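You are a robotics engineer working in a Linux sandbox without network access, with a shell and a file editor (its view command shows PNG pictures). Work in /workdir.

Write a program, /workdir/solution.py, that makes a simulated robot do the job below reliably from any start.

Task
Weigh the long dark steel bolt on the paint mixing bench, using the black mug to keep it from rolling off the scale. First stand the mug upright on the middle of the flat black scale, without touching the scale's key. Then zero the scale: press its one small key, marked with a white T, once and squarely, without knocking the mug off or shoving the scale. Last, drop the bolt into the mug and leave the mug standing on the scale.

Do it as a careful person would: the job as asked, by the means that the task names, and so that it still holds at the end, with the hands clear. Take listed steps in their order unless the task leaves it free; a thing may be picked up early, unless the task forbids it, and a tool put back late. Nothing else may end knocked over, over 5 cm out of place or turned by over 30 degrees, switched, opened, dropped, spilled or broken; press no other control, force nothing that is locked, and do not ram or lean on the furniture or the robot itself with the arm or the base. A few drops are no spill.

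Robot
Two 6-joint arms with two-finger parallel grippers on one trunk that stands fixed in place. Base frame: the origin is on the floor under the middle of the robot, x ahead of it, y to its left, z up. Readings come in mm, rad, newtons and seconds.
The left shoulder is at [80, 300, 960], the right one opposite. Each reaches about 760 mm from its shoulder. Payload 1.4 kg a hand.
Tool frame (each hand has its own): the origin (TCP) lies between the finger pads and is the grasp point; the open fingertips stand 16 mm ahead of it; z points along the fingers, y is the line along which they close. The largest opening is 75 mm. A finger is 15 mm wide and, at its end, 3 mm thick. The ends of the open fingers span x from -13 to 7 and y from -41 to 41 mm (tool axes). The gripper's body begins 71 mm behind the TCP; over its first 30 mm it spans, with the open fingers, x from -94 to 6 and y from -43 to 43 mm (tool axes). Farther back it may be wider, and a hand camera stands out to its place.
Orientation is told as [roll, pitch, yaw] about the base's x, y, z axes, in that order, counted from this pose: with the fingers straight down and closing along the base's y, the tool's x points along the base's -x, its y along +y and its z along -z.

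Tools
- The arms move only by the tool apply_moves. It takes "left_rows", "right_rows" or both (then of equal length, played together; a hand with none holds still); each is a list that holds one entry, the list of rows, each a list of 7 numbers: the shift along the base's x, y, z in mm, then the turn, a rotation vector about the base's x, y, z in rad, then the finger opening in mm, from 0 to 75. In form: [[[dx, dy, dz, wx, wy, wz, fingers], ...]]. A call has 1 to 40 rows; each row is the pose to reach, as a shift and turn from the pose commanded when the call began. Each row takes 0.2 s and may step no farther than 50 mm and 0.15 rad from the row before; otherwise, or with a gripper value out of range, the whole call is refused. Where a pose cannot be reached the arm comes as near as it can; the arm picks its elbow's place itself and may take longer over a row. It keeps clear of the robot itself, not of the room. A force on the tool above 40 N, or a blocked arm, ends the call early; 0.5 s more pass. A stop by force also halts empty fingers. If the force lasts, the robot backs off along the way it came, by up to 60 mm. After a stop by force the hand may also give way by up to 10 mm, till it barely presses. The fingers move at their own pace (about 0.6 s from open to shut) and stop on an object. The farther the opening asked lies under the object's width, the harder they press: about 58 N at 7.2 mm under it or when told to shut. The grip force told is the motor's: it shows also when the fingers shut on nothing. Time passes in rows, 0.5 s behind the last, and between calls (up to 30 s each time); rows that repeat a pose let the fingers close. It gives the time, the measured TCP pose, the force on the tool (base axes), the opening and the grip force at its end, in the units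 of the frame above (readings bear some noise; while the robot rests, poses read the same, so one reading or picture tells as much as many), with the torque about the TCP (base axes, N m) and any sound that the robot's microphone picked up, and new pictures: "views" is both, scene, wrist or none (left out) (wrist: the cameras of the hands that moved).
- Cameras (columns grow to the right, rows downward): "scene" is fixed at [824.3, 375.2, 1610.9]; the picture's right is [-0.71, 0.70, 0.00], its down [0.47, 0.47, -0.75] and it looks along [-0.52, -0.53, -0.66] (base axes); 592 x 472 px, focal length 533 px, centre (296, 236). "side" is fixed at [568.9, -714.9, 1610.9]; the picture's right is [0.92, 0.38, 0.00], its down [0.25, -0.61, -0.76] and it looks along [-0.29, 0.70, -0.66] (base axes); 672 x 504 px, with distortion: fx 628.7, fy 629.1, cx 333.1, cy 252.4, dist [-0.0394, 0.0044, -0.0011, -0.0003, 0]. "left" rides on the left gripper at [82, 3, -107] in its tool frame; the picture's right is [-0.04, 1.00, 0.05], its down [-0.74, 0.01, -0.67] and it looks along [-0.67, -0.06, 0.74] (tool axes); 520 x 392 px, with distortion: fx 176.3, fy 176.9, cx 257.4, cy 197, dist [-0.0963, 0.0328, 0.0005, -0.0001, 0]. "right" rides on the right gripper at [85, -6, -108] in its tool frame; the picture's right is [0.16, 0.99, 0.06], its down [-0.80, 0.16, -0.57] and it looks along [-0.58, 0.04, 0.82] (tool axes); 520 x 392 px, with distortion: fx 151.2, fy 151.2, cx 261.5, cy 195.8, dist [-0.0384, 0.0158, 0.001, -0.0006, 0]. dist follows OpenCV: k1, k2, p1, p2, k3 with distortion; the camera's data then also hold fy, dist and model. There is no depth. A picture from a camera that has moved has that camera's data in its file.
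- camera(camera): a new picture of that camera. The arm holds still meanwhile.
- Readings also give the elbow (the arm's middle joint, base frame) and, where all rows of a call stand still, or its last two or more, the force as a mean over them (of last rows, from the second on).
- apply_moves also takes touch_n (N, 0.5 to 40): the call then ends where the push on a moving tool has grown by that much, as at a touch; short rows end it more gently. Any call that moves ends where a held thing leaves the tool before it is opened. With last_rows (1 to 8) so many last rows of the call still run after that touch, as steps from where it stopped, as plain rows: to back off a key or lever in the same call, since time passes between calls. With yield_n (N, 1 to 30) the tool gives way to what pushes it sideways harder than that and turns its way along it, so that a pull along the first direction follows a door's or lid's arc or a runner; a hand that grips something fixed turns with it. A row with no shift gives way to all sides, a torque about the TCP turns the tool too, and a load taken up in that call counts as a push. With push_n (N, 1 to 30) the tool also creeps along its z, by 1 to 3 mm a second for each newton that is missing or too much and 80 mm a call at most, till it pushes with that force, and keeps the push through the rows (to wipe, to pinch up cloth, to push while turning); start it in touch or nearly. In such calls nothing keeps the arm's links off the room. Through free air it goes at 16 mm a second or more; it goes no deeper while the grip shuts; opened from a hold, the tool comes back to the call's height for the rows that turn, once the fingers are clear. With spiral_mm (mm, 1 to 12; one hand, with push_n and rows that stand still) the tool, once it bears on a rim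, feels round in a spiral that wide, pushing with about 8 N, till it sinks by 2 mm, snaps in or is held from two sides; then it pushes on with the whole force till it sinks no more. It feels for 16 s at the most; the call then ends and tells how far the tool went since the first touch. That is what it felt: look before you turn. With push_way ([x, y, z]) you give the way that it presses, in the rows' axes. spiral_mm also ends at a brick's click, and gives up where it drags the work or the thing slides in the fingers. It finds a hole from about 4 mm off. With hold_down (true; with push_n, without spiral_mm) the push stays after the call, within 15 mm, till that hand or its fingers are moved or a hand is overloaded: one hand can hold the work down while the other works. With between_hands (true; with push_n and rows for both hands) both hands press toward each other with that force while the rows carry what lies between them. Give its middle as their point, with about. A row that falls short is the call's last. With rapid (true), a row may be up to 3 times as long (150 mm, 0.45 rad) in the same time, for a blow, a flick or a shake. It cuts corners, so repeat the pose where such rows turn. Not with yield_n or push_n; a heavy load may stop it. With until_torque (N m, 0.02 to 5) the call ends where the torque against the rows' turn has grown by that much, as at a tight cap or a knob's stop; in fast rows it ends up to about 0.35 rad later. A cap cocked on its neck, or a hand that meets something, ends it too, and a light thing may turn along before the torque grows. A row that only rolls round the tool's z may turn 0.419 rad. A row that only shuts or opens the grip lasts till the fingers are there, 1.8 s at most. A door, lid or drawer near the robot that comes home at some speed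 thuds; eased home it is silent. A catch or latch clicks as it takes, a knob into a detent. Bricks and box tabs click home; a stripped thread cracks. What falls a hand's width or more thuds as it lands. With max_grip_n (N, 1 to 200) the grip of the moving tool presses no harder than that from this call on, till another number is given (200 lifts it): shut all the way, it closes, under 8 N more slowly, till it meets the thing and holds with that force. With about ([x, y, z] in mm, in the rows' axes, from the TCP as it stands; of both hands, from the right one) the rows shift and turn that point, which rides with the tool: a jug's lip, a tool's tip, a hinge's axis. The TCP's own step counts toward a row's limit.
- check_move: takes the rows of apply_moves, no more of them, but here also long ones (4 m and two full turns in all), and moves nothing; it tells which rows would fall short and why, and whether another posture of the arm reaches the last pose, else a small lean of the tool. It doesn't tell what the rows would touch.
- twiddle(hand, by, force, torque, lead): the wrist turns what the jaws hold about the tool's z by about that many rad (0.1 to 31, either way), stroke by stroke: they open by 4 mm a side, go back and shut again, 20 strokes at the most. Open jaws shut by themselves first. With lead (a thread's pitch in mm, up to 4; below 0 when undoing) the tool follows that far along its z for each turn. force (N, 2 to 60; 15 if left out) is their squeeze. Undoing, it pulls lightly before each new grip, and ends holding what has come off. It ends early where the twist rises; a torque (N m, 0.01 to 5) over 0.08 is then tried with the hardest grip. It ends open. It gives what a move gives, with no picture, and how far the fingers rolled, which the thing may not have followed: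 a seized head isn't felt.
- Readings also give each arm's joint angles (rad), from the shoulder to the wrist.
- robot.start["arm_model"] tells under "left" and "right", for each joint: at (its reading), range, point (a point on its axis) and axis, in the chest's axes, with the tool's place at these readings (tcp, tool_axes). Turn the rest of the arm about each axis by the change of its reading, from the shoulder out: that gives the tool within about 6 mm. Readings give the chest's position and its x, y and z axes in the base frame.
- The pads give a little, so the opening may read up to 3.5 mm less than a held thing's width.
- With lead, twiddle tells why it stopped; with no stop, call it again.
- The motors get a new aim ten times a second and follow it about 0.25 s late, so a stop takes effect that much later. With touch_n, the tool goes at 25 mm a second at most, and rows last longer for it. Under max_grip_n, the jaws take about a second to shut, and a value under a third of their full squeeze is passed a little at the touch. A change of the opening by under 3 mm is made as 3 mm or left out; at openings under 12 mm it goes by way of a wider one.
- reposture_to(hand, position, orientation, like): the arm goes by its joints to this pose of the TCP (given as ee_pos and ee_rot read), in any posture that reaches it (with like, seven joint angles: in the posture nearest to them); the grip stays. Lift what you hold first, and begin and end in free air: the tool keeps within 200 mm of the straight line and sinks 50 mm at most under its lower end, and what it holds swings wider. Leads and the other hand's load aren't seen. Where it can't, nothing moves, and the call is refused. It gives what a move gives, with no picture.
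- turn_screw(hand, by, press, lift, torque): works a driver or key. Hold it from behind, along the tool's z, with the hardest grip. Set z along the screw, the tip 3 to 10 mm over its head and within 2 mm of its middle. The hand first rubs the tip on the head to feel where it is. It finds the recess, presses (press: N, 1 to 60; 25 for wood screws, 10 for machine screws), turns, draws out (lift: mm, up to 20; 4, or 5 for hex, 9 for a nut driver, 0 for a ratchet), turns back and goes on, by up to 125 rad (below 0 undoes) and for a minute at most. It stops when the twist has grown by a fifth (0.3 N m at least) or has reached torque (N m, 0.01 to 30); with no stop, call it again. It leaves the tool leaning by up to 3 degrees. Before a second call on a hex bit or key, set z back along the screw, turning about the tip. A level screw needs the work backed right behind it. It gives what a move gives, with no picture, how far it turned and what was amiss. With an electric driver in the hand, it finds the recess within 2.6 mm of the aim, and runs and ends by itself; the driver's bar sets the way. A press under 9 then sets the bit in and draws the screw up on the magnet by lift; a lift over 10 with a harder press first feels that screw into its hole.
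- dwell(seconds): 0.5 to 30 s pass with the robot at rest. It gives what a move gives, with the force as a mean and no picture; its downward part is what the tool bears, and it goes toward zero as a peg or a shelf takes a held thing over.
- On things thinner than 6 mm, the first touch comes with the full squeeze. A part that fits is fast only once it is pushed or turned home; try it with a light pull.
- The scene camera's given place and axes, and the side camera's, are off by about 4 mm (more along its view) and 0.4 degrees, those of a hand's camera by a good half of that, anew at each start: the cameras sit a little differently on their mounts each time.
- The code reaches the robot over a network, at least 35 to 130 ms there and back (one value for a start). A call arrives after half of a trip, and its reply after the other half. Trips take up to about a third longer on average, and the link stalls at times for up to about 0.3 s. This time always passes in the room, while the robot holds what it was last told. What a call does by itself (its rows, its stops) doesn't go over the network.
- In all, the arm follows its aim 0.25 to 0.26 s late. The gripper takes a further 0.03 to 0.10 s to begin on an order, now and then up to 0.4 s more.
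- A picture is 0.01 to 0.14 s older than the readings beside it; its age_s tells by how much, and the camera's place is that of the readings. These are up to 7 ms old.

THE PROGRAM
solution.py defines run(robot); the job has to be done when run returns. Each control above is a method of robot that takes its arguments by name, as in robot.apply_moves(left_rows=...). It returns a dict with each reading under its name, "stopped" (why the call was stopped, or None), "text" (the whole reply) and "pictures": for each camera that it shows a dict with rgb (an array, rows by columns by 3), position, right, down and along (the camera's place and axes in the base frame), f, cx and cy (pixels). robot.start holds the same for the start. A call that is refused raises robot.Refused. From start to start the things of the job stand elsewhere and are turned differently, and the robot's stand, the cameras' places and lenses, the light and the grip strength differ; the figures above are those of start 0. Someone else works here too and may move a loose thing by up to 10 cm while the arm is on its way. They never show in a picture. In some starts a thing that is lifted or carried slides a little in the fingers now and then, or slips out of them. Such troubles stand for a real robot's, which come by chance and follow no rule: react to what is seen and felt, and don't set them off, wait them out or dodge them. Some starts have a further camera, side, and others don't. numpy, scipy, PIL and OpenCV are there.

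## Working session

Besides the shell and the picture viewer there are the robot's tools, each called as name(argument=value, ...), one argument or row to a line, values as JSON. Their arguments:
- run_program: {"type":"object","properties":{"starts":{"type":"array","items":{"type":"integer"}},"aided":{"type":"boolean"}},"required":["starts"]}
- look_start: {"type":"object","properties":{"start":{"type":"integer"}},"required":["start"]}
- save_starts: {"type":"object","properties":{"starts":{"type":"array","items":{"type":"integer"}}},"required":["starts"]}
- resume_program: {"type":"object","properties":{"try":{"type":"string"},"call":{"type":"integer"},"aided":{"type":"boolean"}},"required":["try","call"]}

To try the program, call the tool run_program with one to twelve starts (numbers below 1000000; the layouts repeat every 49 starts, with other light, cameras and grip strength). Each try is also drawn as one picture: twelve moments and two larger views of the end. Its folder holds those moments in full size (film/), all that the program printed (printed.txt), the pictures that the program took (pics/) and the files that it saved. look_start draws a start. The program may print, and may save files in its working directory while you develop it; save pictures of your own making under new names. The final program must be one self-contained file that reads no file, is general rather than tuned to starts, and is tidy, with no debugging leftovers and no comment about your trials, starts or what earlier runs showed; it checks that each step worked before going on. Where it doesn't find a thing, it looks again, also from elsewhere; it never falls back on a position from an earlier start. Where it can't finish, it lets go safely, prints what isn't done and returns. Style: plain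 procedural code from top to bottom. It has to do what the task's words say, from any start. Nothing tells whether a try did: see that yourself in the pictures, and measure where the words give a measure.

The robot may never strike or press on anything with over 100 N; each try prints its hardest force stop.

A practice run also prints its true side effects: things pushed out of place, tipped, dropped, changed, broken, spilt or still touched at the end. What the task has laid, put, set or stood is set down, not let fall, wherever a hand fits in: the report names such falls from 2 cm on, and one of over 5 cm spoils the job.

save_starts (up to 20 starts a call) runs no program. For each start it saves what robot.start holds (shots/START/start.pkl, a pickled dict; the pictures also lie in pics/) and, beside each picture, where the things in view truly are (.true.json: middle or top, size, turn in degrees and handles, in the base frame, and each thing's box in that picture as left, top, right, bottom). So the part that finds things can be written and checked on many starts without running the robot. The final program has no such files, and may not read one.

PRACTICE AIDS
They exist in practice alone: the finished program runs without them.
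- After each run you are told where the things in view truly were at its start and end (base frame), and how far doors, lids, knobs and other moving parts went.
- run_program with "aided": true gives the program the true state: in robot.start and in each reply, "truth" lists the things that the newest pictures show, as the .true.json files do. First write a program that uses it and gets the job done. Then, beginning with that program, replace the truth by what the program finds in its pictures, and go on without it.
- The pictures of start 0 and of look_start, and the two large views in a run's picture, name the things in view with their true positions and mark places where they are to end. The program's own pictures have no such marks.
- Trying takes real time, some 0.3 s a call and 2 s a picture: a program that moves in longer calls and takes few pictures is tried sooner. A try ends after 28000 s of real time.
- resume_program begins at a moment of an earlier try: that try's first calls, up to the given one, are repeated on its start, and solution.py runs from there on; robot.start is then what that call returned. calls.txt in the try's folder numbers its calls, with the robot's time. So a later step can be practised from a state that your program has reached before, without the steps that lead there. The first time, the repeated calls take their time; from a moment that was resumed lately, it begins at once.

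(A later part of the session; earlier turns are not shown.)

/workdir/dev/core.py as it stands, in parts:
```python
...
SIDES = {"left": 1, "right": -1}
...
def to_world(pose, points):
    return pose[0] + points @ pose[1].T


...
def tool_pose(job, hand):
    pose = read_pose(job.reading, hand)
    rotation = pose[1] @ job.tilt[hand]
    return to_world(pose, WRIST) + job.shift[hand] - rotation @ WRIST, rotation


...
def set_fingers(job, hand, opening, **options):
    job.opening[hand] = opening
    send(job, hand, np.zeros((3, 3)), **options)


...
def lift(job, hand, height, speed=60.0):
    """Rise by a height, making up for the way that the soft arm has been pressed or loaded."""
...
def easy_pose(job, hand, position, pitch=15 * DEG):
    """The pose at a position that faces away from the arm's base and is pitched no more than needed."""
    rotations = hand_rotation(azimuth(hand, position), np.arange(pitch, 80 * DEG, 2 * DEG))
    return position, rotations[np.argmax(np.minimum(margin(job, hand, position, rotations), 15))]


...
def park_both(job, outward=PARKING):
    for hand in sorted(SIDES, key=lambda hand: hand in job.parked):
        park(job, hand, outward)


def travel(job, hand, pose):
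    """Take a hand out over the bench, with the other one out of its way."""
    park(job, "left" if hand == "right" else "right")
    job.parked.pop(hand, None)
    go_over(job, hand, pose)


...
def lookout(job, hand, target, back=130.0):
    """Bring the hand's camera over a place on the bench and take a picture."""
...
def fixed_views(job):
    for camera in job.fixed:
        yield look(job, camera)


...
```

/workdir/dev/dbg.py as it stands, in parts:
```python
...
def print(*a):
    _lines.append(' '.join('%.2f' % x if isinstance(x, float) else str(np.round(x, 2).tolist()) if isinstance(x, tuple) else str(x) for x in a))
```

```bash
cd /workdir && cat src/20_body* src/30_vision*
```

```text
# ---------------------------------------------------------------- the robot's body

def arm_base(hand):
    return ARM_BASE * [1, SIDES[hand], 1]


def read_pose(reading, hand):
    rotation = Rotation.from_euler("xyz", reading[hand + "_ee_rot"]).as_matrix() @ FINGERS_DOWN
    return np.array(reading[hand + "_ee_pos"], float), rotation


def finger_section(z):
    """Corners of a finger's cross-section at a tool z, with its inner face at y = 0."""
    front, thickness = (np.interp(z, FINGER_Z, profile) for profile in (FINGER_FRONT, FINGER_THICKNESS))
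    return box((front, FINGER_REAR), (0, thickness), (z,))


def hand_parts(opening):
    """Convex pieces of the gripper in tool axes: slices of the fingers, the rail and the motor."""
    levels = np.linspace(FINGER_Z[0], FINGER_Z[-1], 19)
    parts = [(np.vstack([finger_section(a), finger_section(b)]) + opening / 2 * Y) * [1, side, 1]
             for a, b in zip(levels, levels[1:]) for side in (1, -1)]
    return parts + [box((-95, -44, 7), (-46, 0, 46), (-56, -88)), box((-75, -13), (-31, 0, 31), (-88, -120, -150))]


def camera_parts():
    return [box((10, 45, 80), (-8, 8), (-128, -110)), box((70, 110), (-22, 0, 22), (-138, -100))]


def hand_points(opening):
    return np.unique(np.vstack(hand_parts(opening) + camera_parts()), axis=0)


def arm_parts(reading, hand):
    """Convex pieces of a whole arm in the base frame."""
    pose = read_pose(reading, hand)
    local = hand_parts(reading[hand + "_gripper_width"]) + camera_parts()
    wrist, elbow = to_world(pose, WRIST), np.array(reading[hand + "_elbow"], float)
    outward = bearing(heading(wrist - arm_base(hand)))
    across = np.cross(Z, outward)
    link = unit(pose[1][:, 2] - (pose[1][:, 2] @ across) * across)
    joints = [arm_base(hand) - 60 * Z, arm_base(hand) + SHOULDER_OFFSET * outward, elbow,
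              wrist - WRIST_LINK * link, wrist, wrist + 55 * np.cross(link, across)]
    ball = 44 * unit(box((-1, 0, 1), (-1, 0, 1), (-1, 0, 1)))
    hump = elbow + 55 * np.cross(unit(joints[3] - elbow), across)
    links = list(zip(joints, joints[1:])) + [(elbow, hump, joints[3])]
    return [to_world(pose, part) for part in local] + [np.vstack([end + ball for end in ends]) for ends in links]


def reach_margin(hand, wrist, rotation):
    """How far poses of the wrist lie inside the arm's reach and joint ranges, in mm (2 mm to a degree)."""
    wrist = wrist - arm_base(hand)
    outward = bearing(heading(wrist))
    across = np.cross(Z, outward)
    along = rotation[..., 2]
    sideways = (along * across).sum(-1)
    link = unit(along - sideways[..., None] * across)
    span = wrist - WRIST_LINK * link - SHOULDER_OFFSET * outward
    length = np.linalg.norm(span, axis=-1)
    corner = np.arccos(np.clip((length ** 2 + FOREARM ** 2 - UPPER_ARM ** 2) / (2 * length * FOREARM), -1, 1))
    forearm_slope = np.arctan2(span[..., 2], (span * outward).sum(-1)) - corner
    bend = wrapped(forearm_slope - np.arctan2(link[..., 2], (link * outward).sum(-1))) / DEG
    unrolled = np.cross(across, link)
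    roll = np.arccos(np.clip((unrolled * rotation[..., 0]).sum(-1), -1, 1)) / DEG
    swing = np.abs(np.arcsin(np.clip(sideways, -1, 1))) / DEG
    angles = np.minimum.reduce([101.5 - bend, bend + 73, 117 - roll, 80 - swing])
    return np.minimum.reduce([UPPER_ARM + FOREARM - length, length - 200, 2 * angles])


# ---------------------------------------------------------------- pictures

def project(view, points):
    """Pixels of points in the base frame; points behind the camera land far outside the picture."""
    local = (points - view["eye"]) @ view["axes"]
    depth = np.maximum(local[..., 2], 1.0)
    x, y = local[..., 0] / depth, local[..., 1] / depth
    k1, k2, p1, p2, k3 = view["dist"]
    r2 = x * x + y * y
    near = r2 < 8
    r2 = np.minimum(r2, 8)
    gain = np.maximum(1 + r2 * (k1 + r2 * (k2 + r2 * k3)), 0.6)
    u = x * gain + near * (2 * p1 * x * y + p2 * (r2 + 2 * x * x))
    v = y * gain + near * (p1 * (r2 + 2 * y * y) + 2 * p2 * x * y)
    return np.stack([u, v], -1) * view["focal"] + view["centre"]


def sample(image, pixels):
    return map_coordinates(image, [pixels[..., 1], pixels[..., 0]], order=1, cval=np.nan)


def shade(view, points):
    """Logarithm of the brightness at points in the base frame, NaN where they are hidden."""
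    return np.log(sample(view["grey"], project(view, points)))


def without(view, parts, border=2):
    """The view with everything blanked that convex parts cover."""
    mask = np.zeros(view["grey"].shape, np.uint8)
    for part in parts:
        ahead = part[(part - view["eye"]) @ view["axes"][:, 2] > 5]
        if len(ahead) > 2:
            pixels = np.clip(project(view, ahead), -5000, 5000)
            cv2.fillConvexPoly(mask, cv2.convexHull(np.round(pixels).astype(np.int32)), 1)
    mask = cv2.dilate(mask, np.ones((2 * border + 1,) * 2, np.uint8))
    return dict(view, grey=np.where(mask, np.nan, view["grey"]))


def make_view(reading, camera, shift=np.zeros(3), tilt=np.eye(3)):
    """A picture with the robot blanked out; shift and tilt (about the wrist) correct the camera's place."""
    picture = reading["pictures"][camera]
    rgb = np.asarray(picture["rgb"], np.float32)
    view = {"name": camera, "rgb": rgb, "grey": cv2.GaussianBlur(rgb.mean(2), (0, 0), 0.6) + 12,
            "eye": np.array(picture["position"], float),
            "axes": np.array([picture["right"], picture["down"], picture["along"]], float).T,
            "focal": np.array([picture["f"], picture.get("fy", picture["f"])]),
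            "centre": np.array([picture["cx"], picture["cy"]]) - 0.5,
            "dist": picture.get("dist", np.zeros(5))}
    for hand in SIDES:
        if hand != camera:
            view = without(view, arm_parts(reading, hand), 5)
    if camera in SIDES:
        pose = read_pose(reading, camera)
        view = without(view, [to_world(pose, part) for part in hand_parts(reading[camera + "_gripper_width"])], 3)
        wrist, fix = to_world(pose, WRIST), pose[1] @ tilt @ pose[1].T
        view.update(eye=wrist + fix @ (view["eye"] - wrist), axes=fix @ view["axes"])
    return dict(view, eye=view["eye"] + shift)


# ---------------------------------------------------------------- outlines
# An outline is an array with one row for each sample of an edge: its point, its direction,
# a direction toward the brighter side, and its weight. It depends on where the eye is.

def edge_rows(points, tangents, brighter, weight):
    rows = np.empty((len(points), 10))
    rows[:, 0:3], rows[:, 3:6], rows[:, 6:9], rows[:, 9] = points, tangents, brighter, weight
    return rows


def rounded_rectangle(half, corner, count):
    """Points round a level rectangle, and their outward directions."""
    points, outward = [], []
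    for sign, t in itertools.product((1, -1), np.linspace(-0.85, 0.85, count)):
        points += [[sign * half[0], t * (half[1] - corner / 2), 0], [t * (half[0] - corner / 2), sign * half[1], 0]]
        outward += [sign * X, sign * Y]
    for direction in bearing(np.arange(15, 360, 30) * DEG) if corner else ():
        points.append(np.sign(direction) * [half[0] - corner, half[1] - corner, 0] + corner * direction)
        outward.append(direction)
    return np.array(points), np.array(outward)


def scale_outline(eye):
    rim, outward = rounded_rectangle(SCALE_HALF, SCALE_CORNER, 14)
    facing = ((eye - rim) * outward).sum(1) > 0
    rim[:, 2] = np.where(facing, 1 - SCALE_HEIGHT, -0.5)
    glass, away = rounded_rectangle(DISPLAY_HALF, 0, 8)
    return np.vstack([edge_rows(rim, np.cross(Z, outward), outward, np.where(facing, 0.4, 1.0)),
                      edge_rows(glass + DISPLAY, np.cross(Z, away), -away, 1.5)])


def cylinder_sides(eye, radius, heights, weight=1.0):
    spread = np.arccos(min(radius / max(np.hypot(eye[0], eye[1]), 1e-6), 1.0))
    return np.vstack([edge_rows(radius * outward + np.outer(heights, Z), Z, outward, weight)
                      for outward in bearing(heading(eye) + np.array([spread, -spread]))])


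def cylinder_arc(eye, radius, height, near, brighter, count, weight=1.0):
    """The near or far arc of a circle round z; brighter is (outward, upward)."""
    spread = np.arccos(min(radius / max(np.hypot(eye[0], eye[1]), 1e-6), 1.0))
    steps = np.linspace(-0.85, 0.85, count)
    outward = bearing(heading(eye) + (spread * steps if near else np.pi + (np.pi - spread) * steps))
    return edge_rows(radius * outward + height * Z, np.cross(Z, outward),
                     brighter[0] * outward + brighter[1] * Z, weight)


def mug_outline(eye):
    rows = [cylinder_sides(eye, MUG_RADIUS, np.linspace(10 - MUG_HEIGHT, -8, 14)),
            cylinder_arc(eye, MUG_RADIUS, -2.0, True, (0, 1), 20, 1.8),
            cylinder_arc(eye, MUG_RADIUS - 1, 1.5 - MUG_HEIGHT, True, (0, -1), 12, 0.5)]
    if eye[2] > 10:
        rows.append(cylinder_arc(eye, MUG_RADIUS - 0.7, -0.5, False, (0, -1), 16, 0.8))
    return np.vstack(rows)


def bolt_outline(eye):
    neck = BOLT_HALF - HEAD_LENGTH
    hidden = np.clip(9 * (eye[2] - neck) / np.hypot(eye[0], eye[1]), 0, 25)
    return np.vstack([cylinder_sides(eye, SHANK_RADIUS, np.linspace(3 - BOLT_HALF, neck - 3 - hidden, 12)),
                      cylinder_sides(eye, HEAD_RADIUS, np.linspace(neck + 2, BOLT_HALF - 2, 3)),
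                      cylinder_arc(eye, HEAD_RADIUS - 0.5, BOLT_HALF, eye[2] < BOLT_HALF, (0, 1), 8),
                      cylinder_arc(eye, SHANK_RADIUS - 0.5, -BOLT_HALF, eye[2] > -BOLT_HALF, (0, -1), 5)])


def scale_parts(scale):
    return [to_world(scale, box((-1, 1), (-1, 1), (0, -1)) * [*SCALE_HALF, SCALE_HEIGHT])]


def cylinder_points(radius, heights):
    return np.vstack([radius * bearing(np.arange(12) * 30 * DEG) + height * Z for height in heights])


def mug_parts(mug):
    return [to_world(mug, cylinder_points(MUG_RADIUS + 3, (2, -MUG_HEIGHT))),
            to_world(mug, box((MUG_RADIUS, HANDLE_REACH), (-14, 14), (-6, -84)))]


def bolt_parts():
    return [cylinder_points(SHANK_RADIUS, np.linspace(-BOLT_HALF, BOLT_HALF, 9)),
            cylinder_points(HEAD_RADIUS, (BOLT_HALF - HEAD_LENGTH, BOLT_HALF))]


def find_edges(view, outline, pose, reach):
    """Match the outline's visible samples to the strongest fitting edge within reach pixels."""
    rows = outline(to_local(pose, view["eye"]))
    points = to_world(pose, rows[:, :3])
    pixels = project(view, points)
    tangents = project(view, points + 0.3 * rows[:, 3:6] @ pose[1].T) - pixels
    brighter = project(view, points + 0.3 * rows[:, 6:9] @ pose[1].T) - pixels
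    normals = unit(tangents[:, ::-1] * [-1, 1])
    normals *= np.sign((normals * brighter).sum(1, keepdims=True))
    offsets = np.arange(-reach - 0.75, reach + 0.8, 0.25)
    profile = sample(view["grey"], pixels[:, None] + offsets[:, None] * normals[:, None])
    rise = profile[:, 6:] - profile[:, :-6]
    seen = np.isfinite(rise[:, rise.shape[1] // 2])
    rise = np.nan_to_num(rise) * (1 - 0.3 * (offsets[3:-3] / max(reach, 4)) ** 2)
    best = rise.argmax(1)
    level = profile[np.arange(len(best)), best + 3]
    found = (rise.max(1) > 2.5 + 0.03 * level) & (best > 0) & (best < rise.shape[1] - 1)
    matches = {"points": rows[:, :3], "weight": rows[:, 9], "normals": normals, "found": found,
               "targets": pixels + offsets[best + 3, None] * normals, "miss": offsets[best + 3]}
    return {key: value[seen] for key, value in matches.items()}, rows[:, 9].sum()


def support(view, outline, pose):
    """Share of the visible outline that lies on fitting edges, and the share that is visible."""
    tolerance = max(1.2, 1.2 * view["focal"][0] / np.linalg.norm(pose[0] - view["eye"]))
    edges, total = find_edges(view, outline, pose, tolerance + 2)
    visible = edges["weight"].sum()
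    good = edges["weight"][edges["found"] & (np.abs(edges["miss"]) <= tolerance)].sum()
    return good / max(visible, 0.4 * total), visible / total


def fit_outline(view, outline, start, spread, reaches=(5, 3, 2), prior=None, axes=np.eye(3)):
    """Refine a pose. spread tells how far it may lie from prior, along and about the given axes."""
    prior = prior or start
    spread = np.array(spread, float)

    def posed(state):
        change = state * spread
        return prior[0] + axes @ change[:3], turn(axes @ change[3:]) @ prior[1]

    def misfit(state, edges, softness):
        pixels = project(view, to_world(posed(state), edges["points"]))
        miss = ((pixels - edges["targets"]) * edges["normals"]).sum(1) / softness
        return np.r_[np.sign(miss) * np.sqrt(np.log1p(miss ** 2)) * edges["weight"] * edges["found"], state]

    state = np.r_[(start[0] - prior[0]) @ axes, turn_vector(start[1] @ prior[1].T) @ axes] / spread
    for reach in reaches:
        edges, _ = find_edges(view, outline, posed(state), reach)
        if edges["found"].sum() < 8:
            break
        state = least_squares(misfit, state + 1e-3, args=(edges, max(0.7, reach / 3)), method="lm", max_nfev=120).x
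    return posed(state)
```

```bash
cd /workdir && cat src/35_search*; cat dev/build.sh; cat dev/ed.py; ls dev; ls
```

```text
# ---------------------------------------------------------------- searching the bench

def bench_grid(height, step, near=None, radius=0.0):
    xs, ys = (BENCH_X, BENCH_Y) if near is None else [(c - radius, c + radius) for c in near[:2]]
    x, y = np.meshgrid(np.arange(*xs, step), np.arange(*ys, step), indexing="ij")
    return np.stack([x, y, np.full_like(x, height)], -1)


def correlate(image, kernel):
    return cv2.filter2D(image.astype(np.float32), -1, kernel.astype(np.float32), borderType=cv2.BORDER_CONSTANT)


def peaks(score, count, apart):
    places = np.argwhere((score == maximum_filter(score, apart)) & (score > 1e-3))
    return sorted(map(tuple, places), key=lambda place: -score[place])[:count]


def mean_seen(values):
    """Mean over the last axis in which hidden samples count as zero, unless they are few."""
    return np.nansum(values, -1) / np.maximum(np.isfinite(values).sum(-1), 0.5 * values.shape[-1])


def is_colourless(view, points):
    pixels = project(view, points)
    colour = np.nansum([sample(view["rgb"][..., k], pixels) + 12 for k in range(3)], 1) + 1e-6
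    colour /= np.median(view["rgb"][::8, ::8], (0, 1)) + 12
    return colour.max() < 1.35 * colour.min()


def best_of(fits, least):
    """The pose with the best rating among (rating, pose) pairs, or None if none rates high enough."""
    rating, pose = max(fits, key=lambda fit: fit[0], default=(0, None))
    return pose if rating >= least else None


def rate_scale(view, pose):
    """A scale has to fit its outline and to show a bright display."""
    glass, away = rounded_rectangle(DISPLAY_HALF, 0, 4)
    contrast = (shade(view, to_world(pose, DISPLAY + glass - 3 * away))
                - shade(view, to_world(pose, DISPLAY + glass + 5 * away)))
    return support(view, scale_outline, pose)[0] * (mean_seen(np.clip(contrast, -0.2, 0.2)) > 0.13)


def search_scale(view):
    step = 4.0
    grid = bench_grid(BENCH_Z + SCALE_HEIGHT, step)
    slope = np.nan_to_num(np.gradient(cv2.GaussianBlur(shade(view, grid), (0, 0), 0.7)))
    slope /= np.linalg.norm(slope, axis=0) + 0.05
    rotations, rows, scores = turn(np.outer(np.arange(-180, 180, 4) * DEG, Z)), scale_outline(Z), []
    for rotation in rotations:
        cells = np.round(rows[:, :3] @ rotation.T / step).astype(int)[:, :2]
        half = np.abs(cells).max()
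        kernel = np.zeros((2 * half + 1, 2 * half + 1, 3))
        np.add.at(kernel, tuple((cells + half).T), rows[:, 6:9] @ rotation.T * rows[:, 9:])
        scores.append(correlate(slope[0], kernel[..., 0]) + correlate(slope[1], kernel[..., 1]))
    best = np.argmax(scores, 0)
    if view["name"] in SIDES:
        spread, reaches = (30, 30, 20, 0.1, 0.1, 0.2), (14, 10, 8, 6, 4, 3, 2)
    else:
        spread, reaches = (20, 20, 0.1, 1e-3, 1e-3, 0.2), (5, 3, 2)
    poses = [fit_outline(view, scale_outline, (grid[place], rotations[best[place]]), spread, reaches)
             for place in peaks(np.max(scores, 0), 3, 13)]
    return best_of([(rate_scale(view, pose), pose) for pose in poses], 0.66)


def rate_mug(view, pose, rim_contrast=0.42):
    """A mug has to fit its outline and to show a bright rim on a black body."""
    toward = heading(to_local(pose, view["eye"]))
    front = bearing(toward + np.linspace(-0.9, 0.9, 11))
    rim = shade(view, to_world(pose, (MUG_RADIUS - MUG_WALL / 2) * front))
    body = to_world(pose, MUG_RADIUS * front - 22 * Z)
    plausible = is_colourless(view, body) and mean_seen(np.clip(rim - shade(view, body), -0.6, 0.6)) > rim_contrast
    return support(view, mug_outline, pose)[0] * plausible


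def search_mug(view, foot, near=None, radius=0.0):
    """The pose of an upright mug whose foot is at about that height."""
    step = 2.0
    grid = bench_grid(foot + MUG_HEIGHT, step, near, radius + 2 * MUG_RADIUS)
    level = shade(view, grid)
    ridge = cv2.morphologyEx(np.nan_to_num(level, nan=10.0), cv2.MORPH_TOPHAT, np.ones((9, 9), np.uint8))
    ridge = np.where(np.isfinite(level), np.minimum(ridge, 0.35), 0)
    off_rim = np.abs(np.hypot(*np.mgrid[-26:27, -26:27]) * step - (MUG_RADIUS - MUG_WALL / 2))
    ring, beside = off_rim < 2.5, (off_rim > 7) & (off_rim < 12)
    score = correlate(ridge, ring / ring.sum() - 0.7 * beside / beside.sum())
    if view["name"] in SIDES:
        spread, reaches = (20, 20, 6, 0.015, 0.015, 1e-4), (10, 6, 4, 2)
    else:
        spread, reaches = (20, 20, 0.1, 1e-3, 1e-3, 1e-4), (4, 3, 2)
    poses = [fit_outline(view, mug_outline, (grid[place], np.eye(3)), spread, reaches)
             for place in peaks(score, 8, 9)]
    return best_of([(rate_mug(view, pose), pose) for pose in poses], 0.52)


def handle_evidence(view, pose):
    """For directions round the mug, 5 degrees apart: how much the picture shows a handle there."""
    outward = bearing(np.arange(72) * 5 * DEG)[:, None]
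    arc = np.linspace(-65, 65, 9)[:, None] * DEG
    eye = to_local(pose, view["eye"])

    def shades(swell, shift=0.0):
        points = (outward * (MUG_RADIUS + (33 + swell) * np.cos(arc)) + shift * np.cross(Z, outward)
                  + Z * ((30 + swell) * np.sin(arc) - 44))
        ray = unit(points - eye)
        along = eye + ray[..., None, :] * (np.linalg.norm(eye) + np.arange(-120, 200, 6))[:, None]
        on_body = (np.hypot(along[..., 0], along[..., 1]) < MUG_RADIUS + 1) & (np.abs(along[..., 2] + 47) < 49)
        return np.where(on_body.any(-1), np.nan, shade(view, to_world(pose, points)))

    handle = shades(0)
    contrast = np.fmax(np.fmin(shades(11), shades(-11)), np.fmin(shades(0, 14), shades(0, -14))) - handle
    return np.nansum(np.clip(contrast, 0, 0.3) - 0.1, 1)


def steel_view(view, grid):
    """The picture as a map of the bench, dark where something small stands out from what it lies on."""
    step = grid[1, 0, 0] - grid[0, 0, 0]
    pixels = project(view, grid)
    seen = np.isfinite(sample(view["grey"], pixels))
    rgb = cv2.remap(view["rgb"], pixels.astype(np.float32), None, cv2.INTER_LINEAR, borderMode=cv2.BORDER_REPLICATE)
    ground = cv2.medianBlur(np.round(rgb).astype(np.uint8), 2 * int(32 / step) + 1)
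    change = np.log((rgb + 12) / (ground + 12.0)).astype(np.float32)
    darker = -change.mean(2)
    bluer = cv2.GaussianBlur(change[..., 2] - change[..., 0], (0, 0), 1.3 / step)
    steel = np.abs(darker) / 0.45 + np.minimum(bluer / 0.1, 1.0)
    strongest = cv2.dilate(cv2.GaussianBlur(steel * seen, (0, 0), 3 / step), np.ones((15, 15), np.uint8))
    steel = np.clip(2 * steel / np.maximum(strongest, 1.0) - 0.5, 0, 1)
    steel = cv2.GaussianBlur(cv2.morphologyEx(steel, cv2.MORPH_CLOSE, np.ones((3, 3), np.uint8)), (0, 0), 0.7)
    slope = np.linalg.norm(np.gradient(cv2.GaussianBlur(np.log(rgb.mean(2) + 12), (0, 0), 2 / step), step), axis=0)
    _, labels, stats, _ = cv2.connectedComponentsWithStats(((slope < 0.02) & seen).astype(np.uint8), connectivity=4)
    return {"name": view["name"], "grey": np.where(seen, 100 - 80 * steel, np.nan), "darker": darker, "slope": slope,
            "plain": labels * (stats[labels, cv2.CC_STAT_AREA] * step ** 2 > 8000),
            "eye": view["eye"], "axes": np.array([Y, X, -Z]).T,
            "focal": np.full(2, (view["eye"][2] - grid[0, 0, 2]) / step),
            "centre": (view["eye"] - grid[0, 0])[[1, 0]] / step, "dist": np.zeros(5)}


def rate_bolt(view, pose):
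    """How well the bolt's silhouette matches the map; it has to be dark and crisp, on one plain surface."""
    mask = np.zeros(view["grey"].shape, np.uint8)
    for part in bolt_parts():
        pixels = np.clip(project(view, to_world(pose, part)), -2000, 2000)
        cv2.fillConvexPoly(mask, cv2.convexHull(np.round(16 * pixels).astype(np.int32)), 1, cv2.LINE_8, 4)
    away, seen = cv2.distanceTransform(1 - mask, cv2.DIST_L2, 3), np.isfinite(view["grey"])
    close, around = seen & (away < 8), seen & (away > 7) & (away < 14)
    if (mask * seen).sum() < max(0.75 * mask.sum(), 200) or around.sum() < 300 or np.ptp(view["grey"][close]) < 40:
        return 0.0
    plain = np.bincount(view["plain"][around], minlength=2)[1:].max() / around.sum()
    darker = np.percentile(view["darker"][mask > 0], 65)
    crisp = np.percentile(view["slope"][seen & (away < 2)], 70)
    return -np.corrcoef(mask[close], view["grey"][close])[0, 1] * min(plain / 0.7, darker / 0.15, crisp / 0.03, 1.0)


def search_bolt(view, ground, near=None, radius=0.0):
    """The pose of a bolt that lies at about that height."""
    step = 1.5
    grid = bench_grid(ground + BOLT_REST_HEIGHT, step, near, radius + 3 * BOLT_HALF)
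    view = steel_view(view, grid)
    steel = np.nan_to_num((100 - view["grey"]) / 80, nan=0.3)
    clutter = np.maximum(steel, 0.6 * (view["plain"] == 0))
    yaws, scores = np.arange(0, 180, 10) * DEG, []
    for yaw in yaws:
        along, across = np.abs(np.tensordot(turn(-yaw * Z)[:2, :2], np.mgrid[-40:41, -40:41] * step, 1))
        bar = (along < BOLT_HALF + 3) & (across < SHANK_RADIUS + 1)
        sides = (along < BOLT_HALF) & (across > 17) & (across < 28)
        ends = (along > BOLT_HALF + 12) & (along < BOLT_HALF + 25) & (across < 10)
        scores.append(correlate(steel, bar / bar.sum())
                      - 0.7 * correlate(clutter, sides / sides.sum() + ends / ends.sum()))
    best = np.argmax(scores, 0)
    poses = [fit_outline(view, bolt_outline, (grid[place], lying_bolt(yaws[best[place]] + flip)),
                         (10, 10, 0.1, 1e-3, 1e-3, 0.3), (6, 4, 2))
             for place in peaks(np.max(scores, 0), 4, 17) for flip in (0, np.pi)]
    return best_of([(rate_bolt(view, pose), pose) for pose in poses], 0.72)


def red_obstacles(views):
    """Columns (x, y, radius, top) where every picture that shows the place shows something tall and red."""
    grid = bench_grid(BENCH_Z, 10.0, np.array([550.0, 100.0]), 520).reshape(-1, 3)
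    votes = []
    for view in views:
        colour = cv2.blur(view["rgb"] + 12, (5, 5)) / (np.median(view["rgb"][::8, ::8], (0, 1)) + 12)
        red = cv2.morphologyEx((colour[..., 0] > 1.2 * colour[..., 1]).astype(np.uint8), cv2.MORPH_CLOSE, np.ones((7, 7)))
        red = cv2.dilate(cv2.morphologyEx(red, cv2.MORPH_OPEN, np.ones((7, 7))), np.ones((9, 9)))
        votes += [sample(red + 0 * view["grey"], project(view, grid + height * Z)) for height in (15, 45, 75)]
    taken = (np.nansum(votes, 0) >= 2) & (np.nansum(1 - np.array(votes), 0) < 0.5)
    return np.c_[grid[taken, :2], np.tile([8.0, BENCH_Z + 118], (taken.sum(), 1))]


def search_key(view, near):
    """The middle of the key's white mark, close to where it is expected, or None."""
    spots = box(np.arange(-14, 14.1, 0.5), np.arange(-14, 14.1, 0.5), (0,))
    spots = spots[np.linalg.norm(spots, axis=1) < 14]
    for radius in (14, 9):
        points = near + spots * radius / 14
        level = np.nan_to_num(np.exp(shade(view, points)))
        if not level.max() > 1.2 * np.median(level) > 0:
            return None
        near = np.average(points, 0, np.maximum(level - (level.max() + np.median(level)) / 2, 0))
    return near


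def display_digits(view, scale):
    """How many digits stand before the "g" on the display, or None if it cannot be read."""
    across = np.arange(-26.0, 26.1)
    glass = box(np.arange(-4, 7), -across, (0,)).reshape(-1, len(across), 3)
    ink = gaussian_filter1d(-shade(view, to_world(scale, DISPLAY + glass)).mean(0), 1.5)
    if not np.ptp(ink) > 0.04:
        return None
    layouts = {digits: (np.abs(across) < half) & (np.abs(across - space) > 4)
               for digits, half, space in ((1, 15, -1), (2, 21, 5), (3, 25, 10.5))}
    return best_of([(np.corrcoef(ink, layout)[0, 1], digits) for digits, layout in layouts.items()], 0.5)


#!/bin/bash
# build.sh [debug]
cd /workdir; cat src/[0-9]*.py > dev/core.py
if [ -n "$1" ]; then cat dev/core.py dev/$1.py > solution.py; fi
def ed(name, *pairs):
    import glob
    p=glob.glob(f'/workdir/src/{name}*')[0]; s=open(p).read()
    for a,b in zip(pairs[::2],pairs[1::2]):
        assert s.count(a)==1,(s.count(a),a)
        s=s.replace(a,b)
    open(p,'w').write(s)
def fn(name, func, text):
    import glob,re
    p=glob.glob(f'/workdir/src/{name}*')[0]; s=open(p).read()
    m=re.search(r'^def '+func+r'\(.*?(?=\n\n\n|\n*\Z)',s,re.S|re.M)
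    s=s[:m.start()]+text.strip('\n')+s[m.end():]
    open(p,'w').write(s)
build.sh
common.py
core.py
dbg.py
ed.py
exp1.py
logs.py
m1.py
m2.py
m3.py
m4.py
m5.py
m6.py
m7.py
m8.py
m9.py
pics.py
sum.py
t_disp.py
t_fixed.py
t_key.py
t_mug.py
t_path.py
t_pivot.py
tmp.py
tr.sh
track.py
vis0.py
dev
pics
runs
shots
solution.py
src
start0
view
```

```bash
cd /workdir && cat dev/dbg.py; cat dev/tr.sh; cat dev/sum.py; cat dev/pics.py; cat dev/logs.py; ls runs | tail -12
```

```text
import pickle as _pickle, traceback as _tb, builtins as _bi
np.set_printoptions(suppress=True, precision=1, linewidth=200)
_run = run
class _Spy:
    def __init__(s, r):
        s.r = r; s.start = r.start; s.Refused = r.Refused; s.log = [('start', {}, r.start)]; s.last = r.start
    def __getattr__(s, name):
        def call(**kw):
            try:
                out = getattr(s.r, name)(**kw)
            except s.Refused as e:
                print('REFUSED', name, e); raise
            s.log.append((name, kw, out)); n = len(s.log) - 1
            if name == 'apply_moves':
                h = 'left' if 'left_rows' in kw else 'right'; rows = kw[h + '_rows'][0]
                extra = [k + ':' + str(v) for k, v in out.items() if 'reach' in k or 'sound' in k or 'heard' in k]
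                print(' #%d t%.0f' % (n, out['time']), h[0], len(rows), 'cmd', np.array(rows[-1][:3]), 'got', np.array(out[h + '_ee_pos']) - s.last[h + '_ee_pos'],
                      'at', np.array(out[h + '_ee_pos']), 'F', np.array(out[h + '_force']), 'g', rows[-1][6], out[h + '_gripper_width'], out['stopped'] or '', *extra)
                s.last = out
            else:
                print(' #%d' % n, name, *kw.values())
            return out
        return call
def run(robot):
    spy = _Spy(robot)
    try:
        _run(spy)
    except Exception:
        print('CRASH', _tb.format_exc())
    _pickle.dump(spy.log, open('log.pkl', 'wb'))
    open('trace.txt', 'w').write('\n'.join(_lines) + '\n')
    for l in _lines:
        if l.startswith(('CRASH', 'Not done', 'REFUSED')): _bi.print(l[-600:])
_lines = []
def print(*a):
    _lines.append(' '.join('%.2f' % x if isinstance(x, float) else str(np.round(x, 2).tolist()) if isinstance(x, tuple) else str(x) for x in a))
#!/bin/bash
# tr.sh RUN_startN [from to]: compact trace;  G=regex to filter
for f in /workdir/runs/$1; do echo "== $(basename $f)"
if [ -z "$2" ]; then awk '/^ #/{n=$1} /^[A-Z]/{print n, $0; next} /stopped|heard|reach|^  /{print}' $f/trace.txt | grep -E "${G:-.}"; else sed -n "/^ #$2 /,/^ #$3 /p" $f/trace.txt; fi | sed 's/  */ /g; s/\[ /[/g' | cut -c1-${W:-200}; done
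from logs import *
import sys
for d in runs(sys.argv[1]):
    t=open(d+'/trace.txt').read().split('\n'); g=lambda k:[l for l in t if l.startswith(k)]
    f=lambda k,j=0:' '.join(str(vecs(l)[j].round().astype(int).tolist()).replace(' ','') for l in g(k))
    print(d.split('start')[1],'mug',[int(float(l.split()[3])) for l in g('PLAN mug')],'set',f('SET'),'ctr',f('CENTRED'),'prs',f('PLAN press'),f('PRESS'),'blt',f('PLAN bolt'),f('DOWN'),[l.split()[1] for l in g('GRIP')],'in',f('IN '),
      'dig',''.join(l.split()[2][0] for l in g('DIGITS')),'none',[l.split()[0]+l.split()[1][:2] for l in t if 'None None' in l],
      [l.split()[0]+(re.search(r'heard:.*|stopped.{40}|out of reach',l).group(0)[-22:]) for l in t if re.search('heard|stopped|out of reach',l)],t[-2][:4] if 0 else (g('Done')+g('Not')+g('CRASH'))[0][:8])
from common import *
import sys
k=float(sys.argv[1]); ims=[];lab=[]
for a in sys.argv[2:]:
    if '_' in a:
        r,s=a.split('_'); L=pickle.load(open(f'/workdir/runs/{r}_start{s}/log.pkl','rb')); continue
    a,_,z=a.partition('z')
    for n,p in L[int(a)][2]['pictures'].items():
        im=p['rgb']
        if z: 
            z=float(z); h,w=im.shape[:2]; im=im[int(h/2-h/2/z):int(h/2+h/2/z),int(w/2-w/2/z):int(w/2+w/2/z)]
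        ims.append((255*(cv2.resize(im,(int(520*k),int(392*k)),interpolation=cv2.INTER_CUBIC if z else cv2.INTER_AREA)/255.)**.8).astype(np.uint8)); lab.append(s+':'+a)
montage(ims,min(len(ims),int(1700/(520*k))),'/workdir/view/a.png',lab)
from common import *
import core as c, re
from types import SimpleNamespace
c.print=lambda *a:None
def vecs(l): return [np.array(x.replace(',',' ').split(),float) for x in re.findall(r'\[([^\[\]]*)\]',l)]
def moments(d,tag):
    """yields (call, camera, view, job, truth, offset, line) for trace lines that begin with tag"""
    L=pickle.load(open(d+'/log.pkl','rb')); rd=[];cur={};T={};Ts=[]
    for n,kw,o in L:
        cur={**cur,**o}; rd.append(cur)
        tr=o.get('truth') or []
        if isinstance(tr,dict): tr=tr.get('things',[])
        T={**T,**{t['name']:t for t in tr}}; Ts.append(T)
    if not T: return
    old=os.path.basename(d)<'009'; cal={}; job=SimpleNamespace(scale=None,mug=None,handle_votes=np.zeros(72))
    for l in open(d+'/trace.txt'):
        w=l.split()
        if l.startswith(' #'):
            i=int(w[0][1:])
            if w[1]=='camera': cam=w[2]
        elif l.startswith('SCALE NEW') and job.scale is None:
            off=vecs(l)[0]-scale_truth(Ts[-1])[0]; job.scale=(vecs(l)[0],scale_truth(Ts[-1])[1])
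        elif l.startswith('CAL'): cal[w[1]]=(vecs(l)[0],c.turn(np.radians(vecs(l)[1])))
        elif l.startswith(tag):
            sh,ti=cal.get(cam,(np.zeros(3),np.eye(3)))
            if old and cam in cal:
                R=c.read_pose(rd[i],cam)[1]; sh=sh+R@(ti-np.eye(3))@c.WRIST
            yield i,cam,c.make_view(rd[i],cam,sh,ti),job,Ts[i],off,l
def runs(pat='0*'): return [d for d in sorted(glob.glob('/workdir/runs/'+pat)) if os.path.basename(d)>'007']
009_start7
009_start8
010_start11
010_start12
010_start13
010_start14
010_start15
010_start20
010_start21
010_start22
010_start23
010_start4
```

```bash
cd /workdir && cat > dev/inj.py <<'EOF'

_drop = drop_bolt
_state = {'n': 0}
def drop_bolt(job, hand, held):
    _state['n'] += 1
    if _state['n'] > 1:
        return _drop(job, hand, held)
    here = tool_pose(job, hand)[0]
    spot = to_world(job.scale, np.array([-50., 25., 35.]))
    travel(job, hand, easy_pose(job, hand, spot))
    set_fingers(job, hand, 30); lift(job, hand, 120); set_fingers(job, hand, 0)
    print('INJECT')
    park_both(job); list(fixed_views(job))
    for h in SIDES:
        lookout(job, h, job.scale[0]); lookout(job, h, job.scale[0], 30)
    return False
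EOF
dev/build.sh; cat dev/core.py dev/inj.py dev/dbg.py > solution.py; cat runs/010_start21/trace.txt | grep -n "BOLT\|PLAN bolt"; cat runs/010_start13/trace.txt | grep -n "BOLT\|PLAN bolt"
```

```text
117:BOLT scene None None
119:BOLT side None None
123:BOLT scene None None
125:BOLT side None None
129:BOLT scene None None
131:BOLT side None None
136:BOLT left [567.9 217.1 888.3] -152.14
139:BOLT left [565.1 219.5 888.3] -152.02
140:PLAN bolt left -2.35 [180.  25.  -5. -16.]
144:BOLT left [565.6 219.6 888.3] -151.71
147:BOLT left [565.5 218.1 888.3] -151.90
106:BOLT scene [501.6  72.3 888.3] -40.97
110:BOLT right [508.3  76.3 888.3] -33.07
111:PLAN bolt right -7.32 [180. -15. -20. -16.]
115:BOLT right None None
118:BOLT right None None
```

run_program(
  starts=[19,21,13],
  aided=true,
)

```text
start 19: the program ran to its end; ended at 291 s after 185 calls; force stops 0; side effects: none; picture: runs/011_start19/film.png
truly, at the start (base frame, mm): mug middle [546.0, -238.0, 937.0], turned 65.0 degrees; kitchen scale pan top [525.0, 39.0, 908.0], turned -87.0 degrees; kitchen scale tare button middle [424.0, -22.0, 909.0], slid to -0.0 (shut 0.0, open 2.0); twelve mm long bolt middle [414.0, 248.0, 898.0], turned 16.0 degrees; spray gun cup middle [390.0, 432.0, 947.0], turned -99.0 degrees; stirring stick middle [491.0, -424.0, 894.0], turned -75.0 degrees; grommet middle [423.0, 339.0, 719.0], turned -114.0 degrees; mixing bench middle drawer middle [455.0, 375.0, 750.0], slid to 59.1 (shut 0.0, open 336.0); mixing bench right drawer middle [546.0, -244.0, 750.0], slid to 0.0 (shut 0.0, open 336.0); dull hub cap middle [366.0, 483.0, 726.0], turned -83.0 degrees; kitchen scale middle [507.0, 38.0, 899.0], turned -87.0 degrees; spray gun cup middle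 [530.0, 439.0, 947.0], turned -100.0 degrees; engine enamel tin middle [392.0, 578.0, 939.0], turned -101.0 degrees; mixing cup middle [666.0, -332.0, 945.0], turned -145.0 degrees; dull hub cap middle [358.0, 616.0, 726.0], turned -83.0 degrees
truly, at the end (base frame, mm): mug middle [540.0, 34.0, 955.0], turned 91.0 degrees; kitchen scale pan top [525.0, 39.0, 908.0], turned -87.0 degrees; kitchen scale tare button middle [424.0, -22.0, 909.0], slid to -0.0 (shut 0.0, open 2.0); twelve mm long bolt middle [544.0, 10.0, 943.0], turned 78.0 degrees; spray gun cup middle [390.0, 432.0, 947.0], turned -99.0 degrees; engine enamel tin middle [392.0, 578.0, 939.0], turned -101.0 degrees; stirring stick middle [491.0, -424.0, 894.0], turned -75.0 degrees; spray gun cup middle [530.0, 439.0, 947.0], turned -100.0 degrees; engine enamel tin middle [374.0, 724.0, 939.0], turned -79.0 degrees; mixing bench middle drawer middle [455.0, 375.0, 750.0], slid to 59.1 (shut 0.0, open 336.0); gun washer start button middle [622.0, 584.0, 960.0], slid to -0.0 (shut 0.0, open 4.0); mixing cup middle [666.0, -332.0, 945.0], turned -145.0 degrees
truly, parts that move: kitchen scale tare button slides from 0 (shut) to 2 (open) mm: -0 at the start, -0 to 2 on the way, -0 at the end; mixing bench middle drawer slides from 0 (shut) to 336 (open) mm: 59.1 at the start, 59.1 to 59.1 on the way, 59.1 at the end; mixing bench right drawer slides from 0 (shut) to 336 (open) mm: 0 at the start, 0 to 0 on the way, 0 at the end; gun washer start button slides from 0 (shut) to 4 (open) mm: -0 at the start, -0 to -0 on the way, -0 at the end

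start 21: the program ran to its end; ended at 315 s after 179 calls; force stops 1, the hardest at 118 N; side effects: mug tipped; picture: runs/011_start21/film.png
truly, at the start (base frame, mm): mug middle [481.0, -123.0, 921.0], turned 162.0 degrees; kitchen scale pan top [527.0, 86.0, 891.0], turned -90.0 degrees; kitchen scale tare button middle [423.0, 31.0, 892.0], slid to -0.0 (shut 0.0, open 2.0); twelve mm long bolt middle [565.0, 216.0, 882.0], turned -62.0 degrees; indicator lens middle [391.0, -237.0, 708.0], turned -103.0 degrees; mixing bench right drawer middle [478.0, -329.0, 734.0], slid to 56.0 (shut 0.0, open 336.0); mixing bench middle drawer middle [487.0, 295.0, 734.0], slid to 46.0 (shut 0.0, open 336.0); grommet middle [466.0, 290.0, 702.0], turned -97.0 degrees; spray gun cup middle [411.0, 519.0, 931.0], turned -150.0 degrees; spray gun cup middle [519.0, 432.0, 931.0], turned -119.0 degrees; trim clip middle [441.0, -117.0, 705.0], turned -102.0 degrees; kitchen scale middle [509.0, 86.0, 882.0], turned -90.0 degrees; dull hub cap middle [403.0, 540.0, 709.0], turned -86.0 degrees; stirring stick middle [476.0, -569.0, 877.0], turned -125.0 degrees; trim clip middle [436.0, -51.0, 705.0], turned -104.0 degrees; mixing cup middle [664.0, -260.0, 929.0], turned -140.0 degrees
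truly, at the end (base frame, mm): mug middle [700.0, 145.0, 904.0], turned 108.0 degrees; kitchen scale pan top [527.0, 86.0, 891.0], turned -90.0 degrees; kitchen scale tare button middle [423.0, 31.0, 892.0], slid to -0.0 (shut 0.0, open 2.0); twelve mm long bolt middle [475.0, 103.0, 900.0], turned -116.0 degrees; spray gun cup middle [411.0, 519.0, 931.0], turned -150.0 degrees; spray gun cup middle [519.0, 432.0, 931.0], turned -119.0 degrees; stirring stick middle [476.0, -569.0, 877.0], turned -125.0 degrees; engine enamel tin middle [463.0, 657.0, 922.0], turned -54.0 degrees; dull hub cap middle [403.0, 540.0, 709.0], turned -86.0 degrees; dull hub cap middle [404.0, 406.0, 709.0], turned -86.0 degrees; gun washer start button middle [651.0, 495.0, 943.0], slid to -0.0 (shut 0.0, open 4.0); engine enamel tin middle [430.0, 829.0, 922.0], turned -107.0 degrees; mixing bench right drawer middle [478.0, -329.0, 734.0], slid to 56.0 (shut 0.0, open 336.0); grommet middle [384.0, 290.0, 702.0], turned -84.0 degrees; gun washer air valve middle [623.0, 672.0, 933.0], turned to -0.0 degrees (shut 0.0, open 90.0); mixing bench middle drawer middle [487.0, 295.0, 734.0], slid to 46.0 (shut 0.0, open 336.0)
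truly, parts that move: kitchen scale tare button slides from 0 (shut) to 2 (open) mm: -0 at the start, -0 to 2 on the way, -0 at the end; mixing bench right drawer slides from 0 (shut) to 336 (open) mm: 56 at the start, 56 to 56 on the way, 56 at the end; mixing bench middle drawer slides from 0 (shut) to 336 (open) mm: 46 at the start, 46 to 46 on the way, 46 at the end; gun washer start button slides from 0 (shut) to 4 (open) mm: -0 at the start, -0 to -0 on the way, -0 at the end; gun washer air valve turns from 0 (shut) to 90 (open) degrees: -0 at the start, -0 to -0 on the way, -0 at the end; gun washer lid turns from 0 (shut) to 88 (open) degrees: -0 at the start, -0 to -0 on the way, -0 at the end
Not done: see that the mug still stands on the scale. Reason: the mug is not to be seen.

start 13: the program ran to its end; ended at 272 s after 174 calls; force stops 0; side effects: none; picture: runs/011_start13/film.png
truly, at the start (base frame, mm): mug middle [432.0, -337.0, 927.0], turned 139.0 degrees; kitchen scale pan top [548.0, -96.0, 898.0], turned -88.0 degrees; kitchen scale tare button middle [446.0, -155.0, 899.0], slid to -0.0 (shut 0.0, open 2.0); twelve mm long bolt middle [508.0, 54.0, 888.0], turned 54.0 degrees; spray gun cup middle [445.0, 238.0, 937.0], turned -74.0 degrees; engine enamel tin middle [460.0, 408.0, 929.0], turned -96.0 degrees; mixing bench middle drawer middle [539.0, 282.0, 740.0], slid to 0.0 (shut 0.0, open 336.0); spray gun cup middle [587.0, 309.0, 937.0], turned -119.0 degrees; mixing bench right drawer middle [536.0, -342.0, 740.0], slid to 28.3 (shut 0.0, open 336.0); engine enamel tin middle [404.0, 591.0, 929.0], turned -80.0 degrees; stirring stick middle [562.0, -548.0, 884.0], turned -115.0 degrees; kitchen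 scale middle [530.0, -96.0, 889.0], turned -88.0 degrees; gun washer start button middle [649.0, 487.0, 950.0], slid to -0.0 (shut 0.0, open 4.0); mixing cup middle [688.0, -403.0, 935.0], turned -97.0 degrees
truly, at the end (base frame, mm): mug middle [547.0, -84.0, 945.0], turned 113.0 degrees; kitchen scale pan top [548.0, -96.0, 898.0], turned -88.0 degrees; kitchen scale tare button middle [446.0, -155.0, 899.0], slid to -0.0 (shut 0.0, open 2.0); twelve mm long bolt middle [543.0, -105.0, 936.0], turned 11.0 degrees; engine enamel tin middle [460.0, 408.0, 929.0], turned -96.0 degrees; engine enamel tin middle [404.0, 591.0, 929.0], turned -80.0 degrees; spray gun cup middle [445.0, 238.0, 937.0], turned -74.0 degrees; stirring stick middle [562.0, -548.0, 884.0], turned -115.0 degrees; underseal tin middle [401.0, 742.0, 929.0], turned -101.0 degrees; spray gun cup middle [587.0, 309.0, 937.0], turned -119.0 degrees; gun washer start button middle [649.0, 487.0, 950.0], slid to -0.0 (shut 0.0, open 4.0); gun washer air valve middle [613.0, 663.0, 940.0], turned to -0.0 degrees (shut 0.0, open 90.0); mixing bench right drawer middle [536.0, -342.0, 740.0], slid to 28.3 (shut 0.0, open 336.0)
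truly, parts that move: kitchen scale tare button slides from 0 (shut) to 2 (open) mm: -0 at the start, -0 to 1.7 on the way, -0 at the end; mixing bench middle drawer slides from 0 (shut) to 336 (open) mm: 0 at the start, 0 to 0 on the way, 0 at the end; mixing bench right drawer slides from 0 (shut) to 336 (open) mm: 28.3 at the start, 28.3 to 28.3 on the way, 28.3 at the end; gun washer start button slides from 0 (shut) to 4 (open) mm: -0 at the start, -0 to -0 on the way, -0 at the end; gun washer air valve turns from 0 (shut) to 90 (open) degrees: -0 at the start, -0 to -0 on the way, -0 at the end
```

```bash
cd /workdir && for s in 19 21 13; do grep -n -B6 -A1 INJECT runs/011_start$s/trace.txt | cut -c1-230; grep -A22 INJECT runs/011_start$s/trace.txt | grep camera | tr '\n' ' '; echo; done
```

```text
139- #102 t158 l 2 cmd [ -6.   -7.9 -16.4] got [ -3.1 -10.7  -8.2] at [460.3  50.9 950.8] F [ 2.9 -0.8  9.3] g 0.00 0.00 
140- #103 t159 l 3 cmd [0. 0. 0.] got [-2.4 -2.3 -3.4] at [457.9  48.6 947.4] F [-2.2  1.8  6.3] g 30.00 30.00 
141- #104 t161 l 10 cmd [  0.   0. 120.] got [ 2.6 -1.3 53.7] at [ 460.5   47.3 1001.1] F [-4.5  2.2 -2.4] g 30.00 30.00  left hand out of reach, approached as far as the arm can:row 7 (row 7: joint 4 at its end (1 is at the shoul
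142- #105 t162 l 6 cmd [ 0.   0.  66.3] got [-2.6  2.  -1.7] at [457.9  49.3 999.4] F [-8.7  4.8 -4.3] g 30.00 30.00  left hand out of reach, approached as far as the arm can:row 1 (row 1: joint 4 at its end (1 is at the shoulder)
143- #106 t163 l 6 cmd [ 0.   0.  67.9] got [ 1.3 -2.   4.2] at [ 459.2   47.3 1003.6] F [-4.4  2.2 -1.9] g 30.00 30.00  left hand out of reach, approached as far as the arm can:row 1 (row 1: joint 4 at its end (1 is at the should
144- #107 t164 l 3 cmd [0. 0. 0.] got [-2.7  1.5  0.3] at [ 456.5   48.8 1003.9] F [-3.1  1.2 -2.3] g 0.00 0.00 
145:INJECT
146- #108 t166 l 6 cmd [ 0.   0.  70.7] got [-2.7  1.4 61.8] at [ 453.8   50.2 1065.7] F [ 7.9 -4.6  4.4] g 0.00 0.00 
 #110 camera scene  #111 camera side  #113 camera left  #115 camera left  #118 camera right  #120 camera right  #123 camera left  #125 camera left  #127 camera scene 
161- #118 t180 l 5 cmd [  0.9   1.2 -65.3] got [ 26.2 -12.2 -80.1] at [489.   96.3 909.6] F [-0.7  0.8  1.3] g 0.00 8.80 stopped in row 5 (left hand): the force on the tool passed its limit at 118 N (the readings are from after th
162- #119 t181 l 3 cmd [0. 0. 0.] got [-0.1 -0.1  0. ] at [488.9  96.2 909.6] F [-0.5  1.1  0.7] g 30.00 29.70 
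163- #120 t184 l 10 cmd [  0.   0. 120.] got [ -3.3   2.5 101.4] at [ 485.6   98.7 1011. ] F [ 4.7 -3.4  2.7] g 30.00 29.70  left hand out of reach, approached as far as the arm can:row 10 (row 10: joint 4 at its end (1 is at the 
164- #121 t184 l 2 cmd [ 0.   0.  18.6] got [-0.8  0.3  7.9] at [ 484.8   99.  1018.9] F [-5.1  2.5 -1.7] g 30.00 29.70  left hand out of reach, approached as far as the arm can:row 1 (row 1: joint 4 at its end (1 is at the should
165- #122 t185 l 1 cmd [ 0.   0.  10.7] got [-1.  -0.1 -6.7] at [ 483.8   98.9 1012.2] F [-6.   3.4 -2.8] g 30.00 29.70  left hand out of reach, approached as far as the arm can:row 1 (row 1: joint 4 at its end (1 is at the should
166- #123 t186 l 3 cmd [0. 0. 0.] got [0.5 0.4 0. ] at [ 484.3   99.3 1012.2] F [-0.7  0.3 -0.9] g 0.00 0.00 
167:INJECT
168- #124 t188 l 5 cmd [ 0.  -0.  44.2] got [ 1.  -0.3 41.8] at [ 485.3   99.  1054. ] F [ 7.5 -3.6  3.2] g 0.00 0.00 
 #126 camera scene  #127 camera side  #129 camera left  #131 camera left  #134 camera right  #136 camera right  #139 camera left  #141 camera left 
133- #98 t150 r 2 cmd [  3.1  -0.5 -17.5] got [  3.9   2.4 -10.4] at [478.2 -60.6 937.4] F [-4.1 -1.2  3.1] g 0.00 0.00 
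134- #99 t152 r 3 cmd [0. 0. 0.] got [ 0.9  5.6 -0.6] at [479.1 -55.  936.8] F [-3.4  0.1  3. ] g 30.00 29.80 
135- #100 t154 r 10 cmd [  0.   0. 120.] got [10.4 -3.5 50.9] at [489.5 -58.5 987.7] F [ 4.5  2.4 -0.8] g 30.00 30.00  right hand out of reach, approached as far as the arm can:row 7 (row 7: joint 4 at its end (1 is at the shoulde
136- #101 t155 r 6 cmd [ 0.   0.  69.1] got [2.7 0.8 6.7] at [492.2 -57.7 994.4] F [-2.9 -1.  -1.5] g 30.00 30.00  right hand out of reach, approached as far as the arm can:row 1 (row 1: joint 4 at its end (1 is at the shoulder); 
137- #102 t156 r 6 cmd [ 0.   0.  62.4] got [-1.4 -0.5  0. ] at [490.8 -58.2 994.4] F [-2.6 -0.8 -2.6] g 30.00 30.00  right hand out of reach, approached as far as the arm can:row 1 (row 1: joint 4 at its end (1 is at the shoulder
138- #103 t157 r 3 cmd [0. 0. 0.] got [-2.7 -1.8 -3.4] at [488.1 -60.  991. ] F [ 2.4  2.7 -0.4] g 0.00 0.00 
139:INJECT
140- #104 t159 r 6 cmd [ 0.   0.  71.1] got [-11.1  -6.1  67.3] at [ 477.   -66.1 1058.3] F [4.7 3.  2.3] g 0.00 0.00 
 #106 camera scene  #107 camera side  #109 camera left  #111 camera left  #114 camera right  #116 camera right  #118 camera right  #120 camera right  #122 camera scene  #123 camera side 
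```

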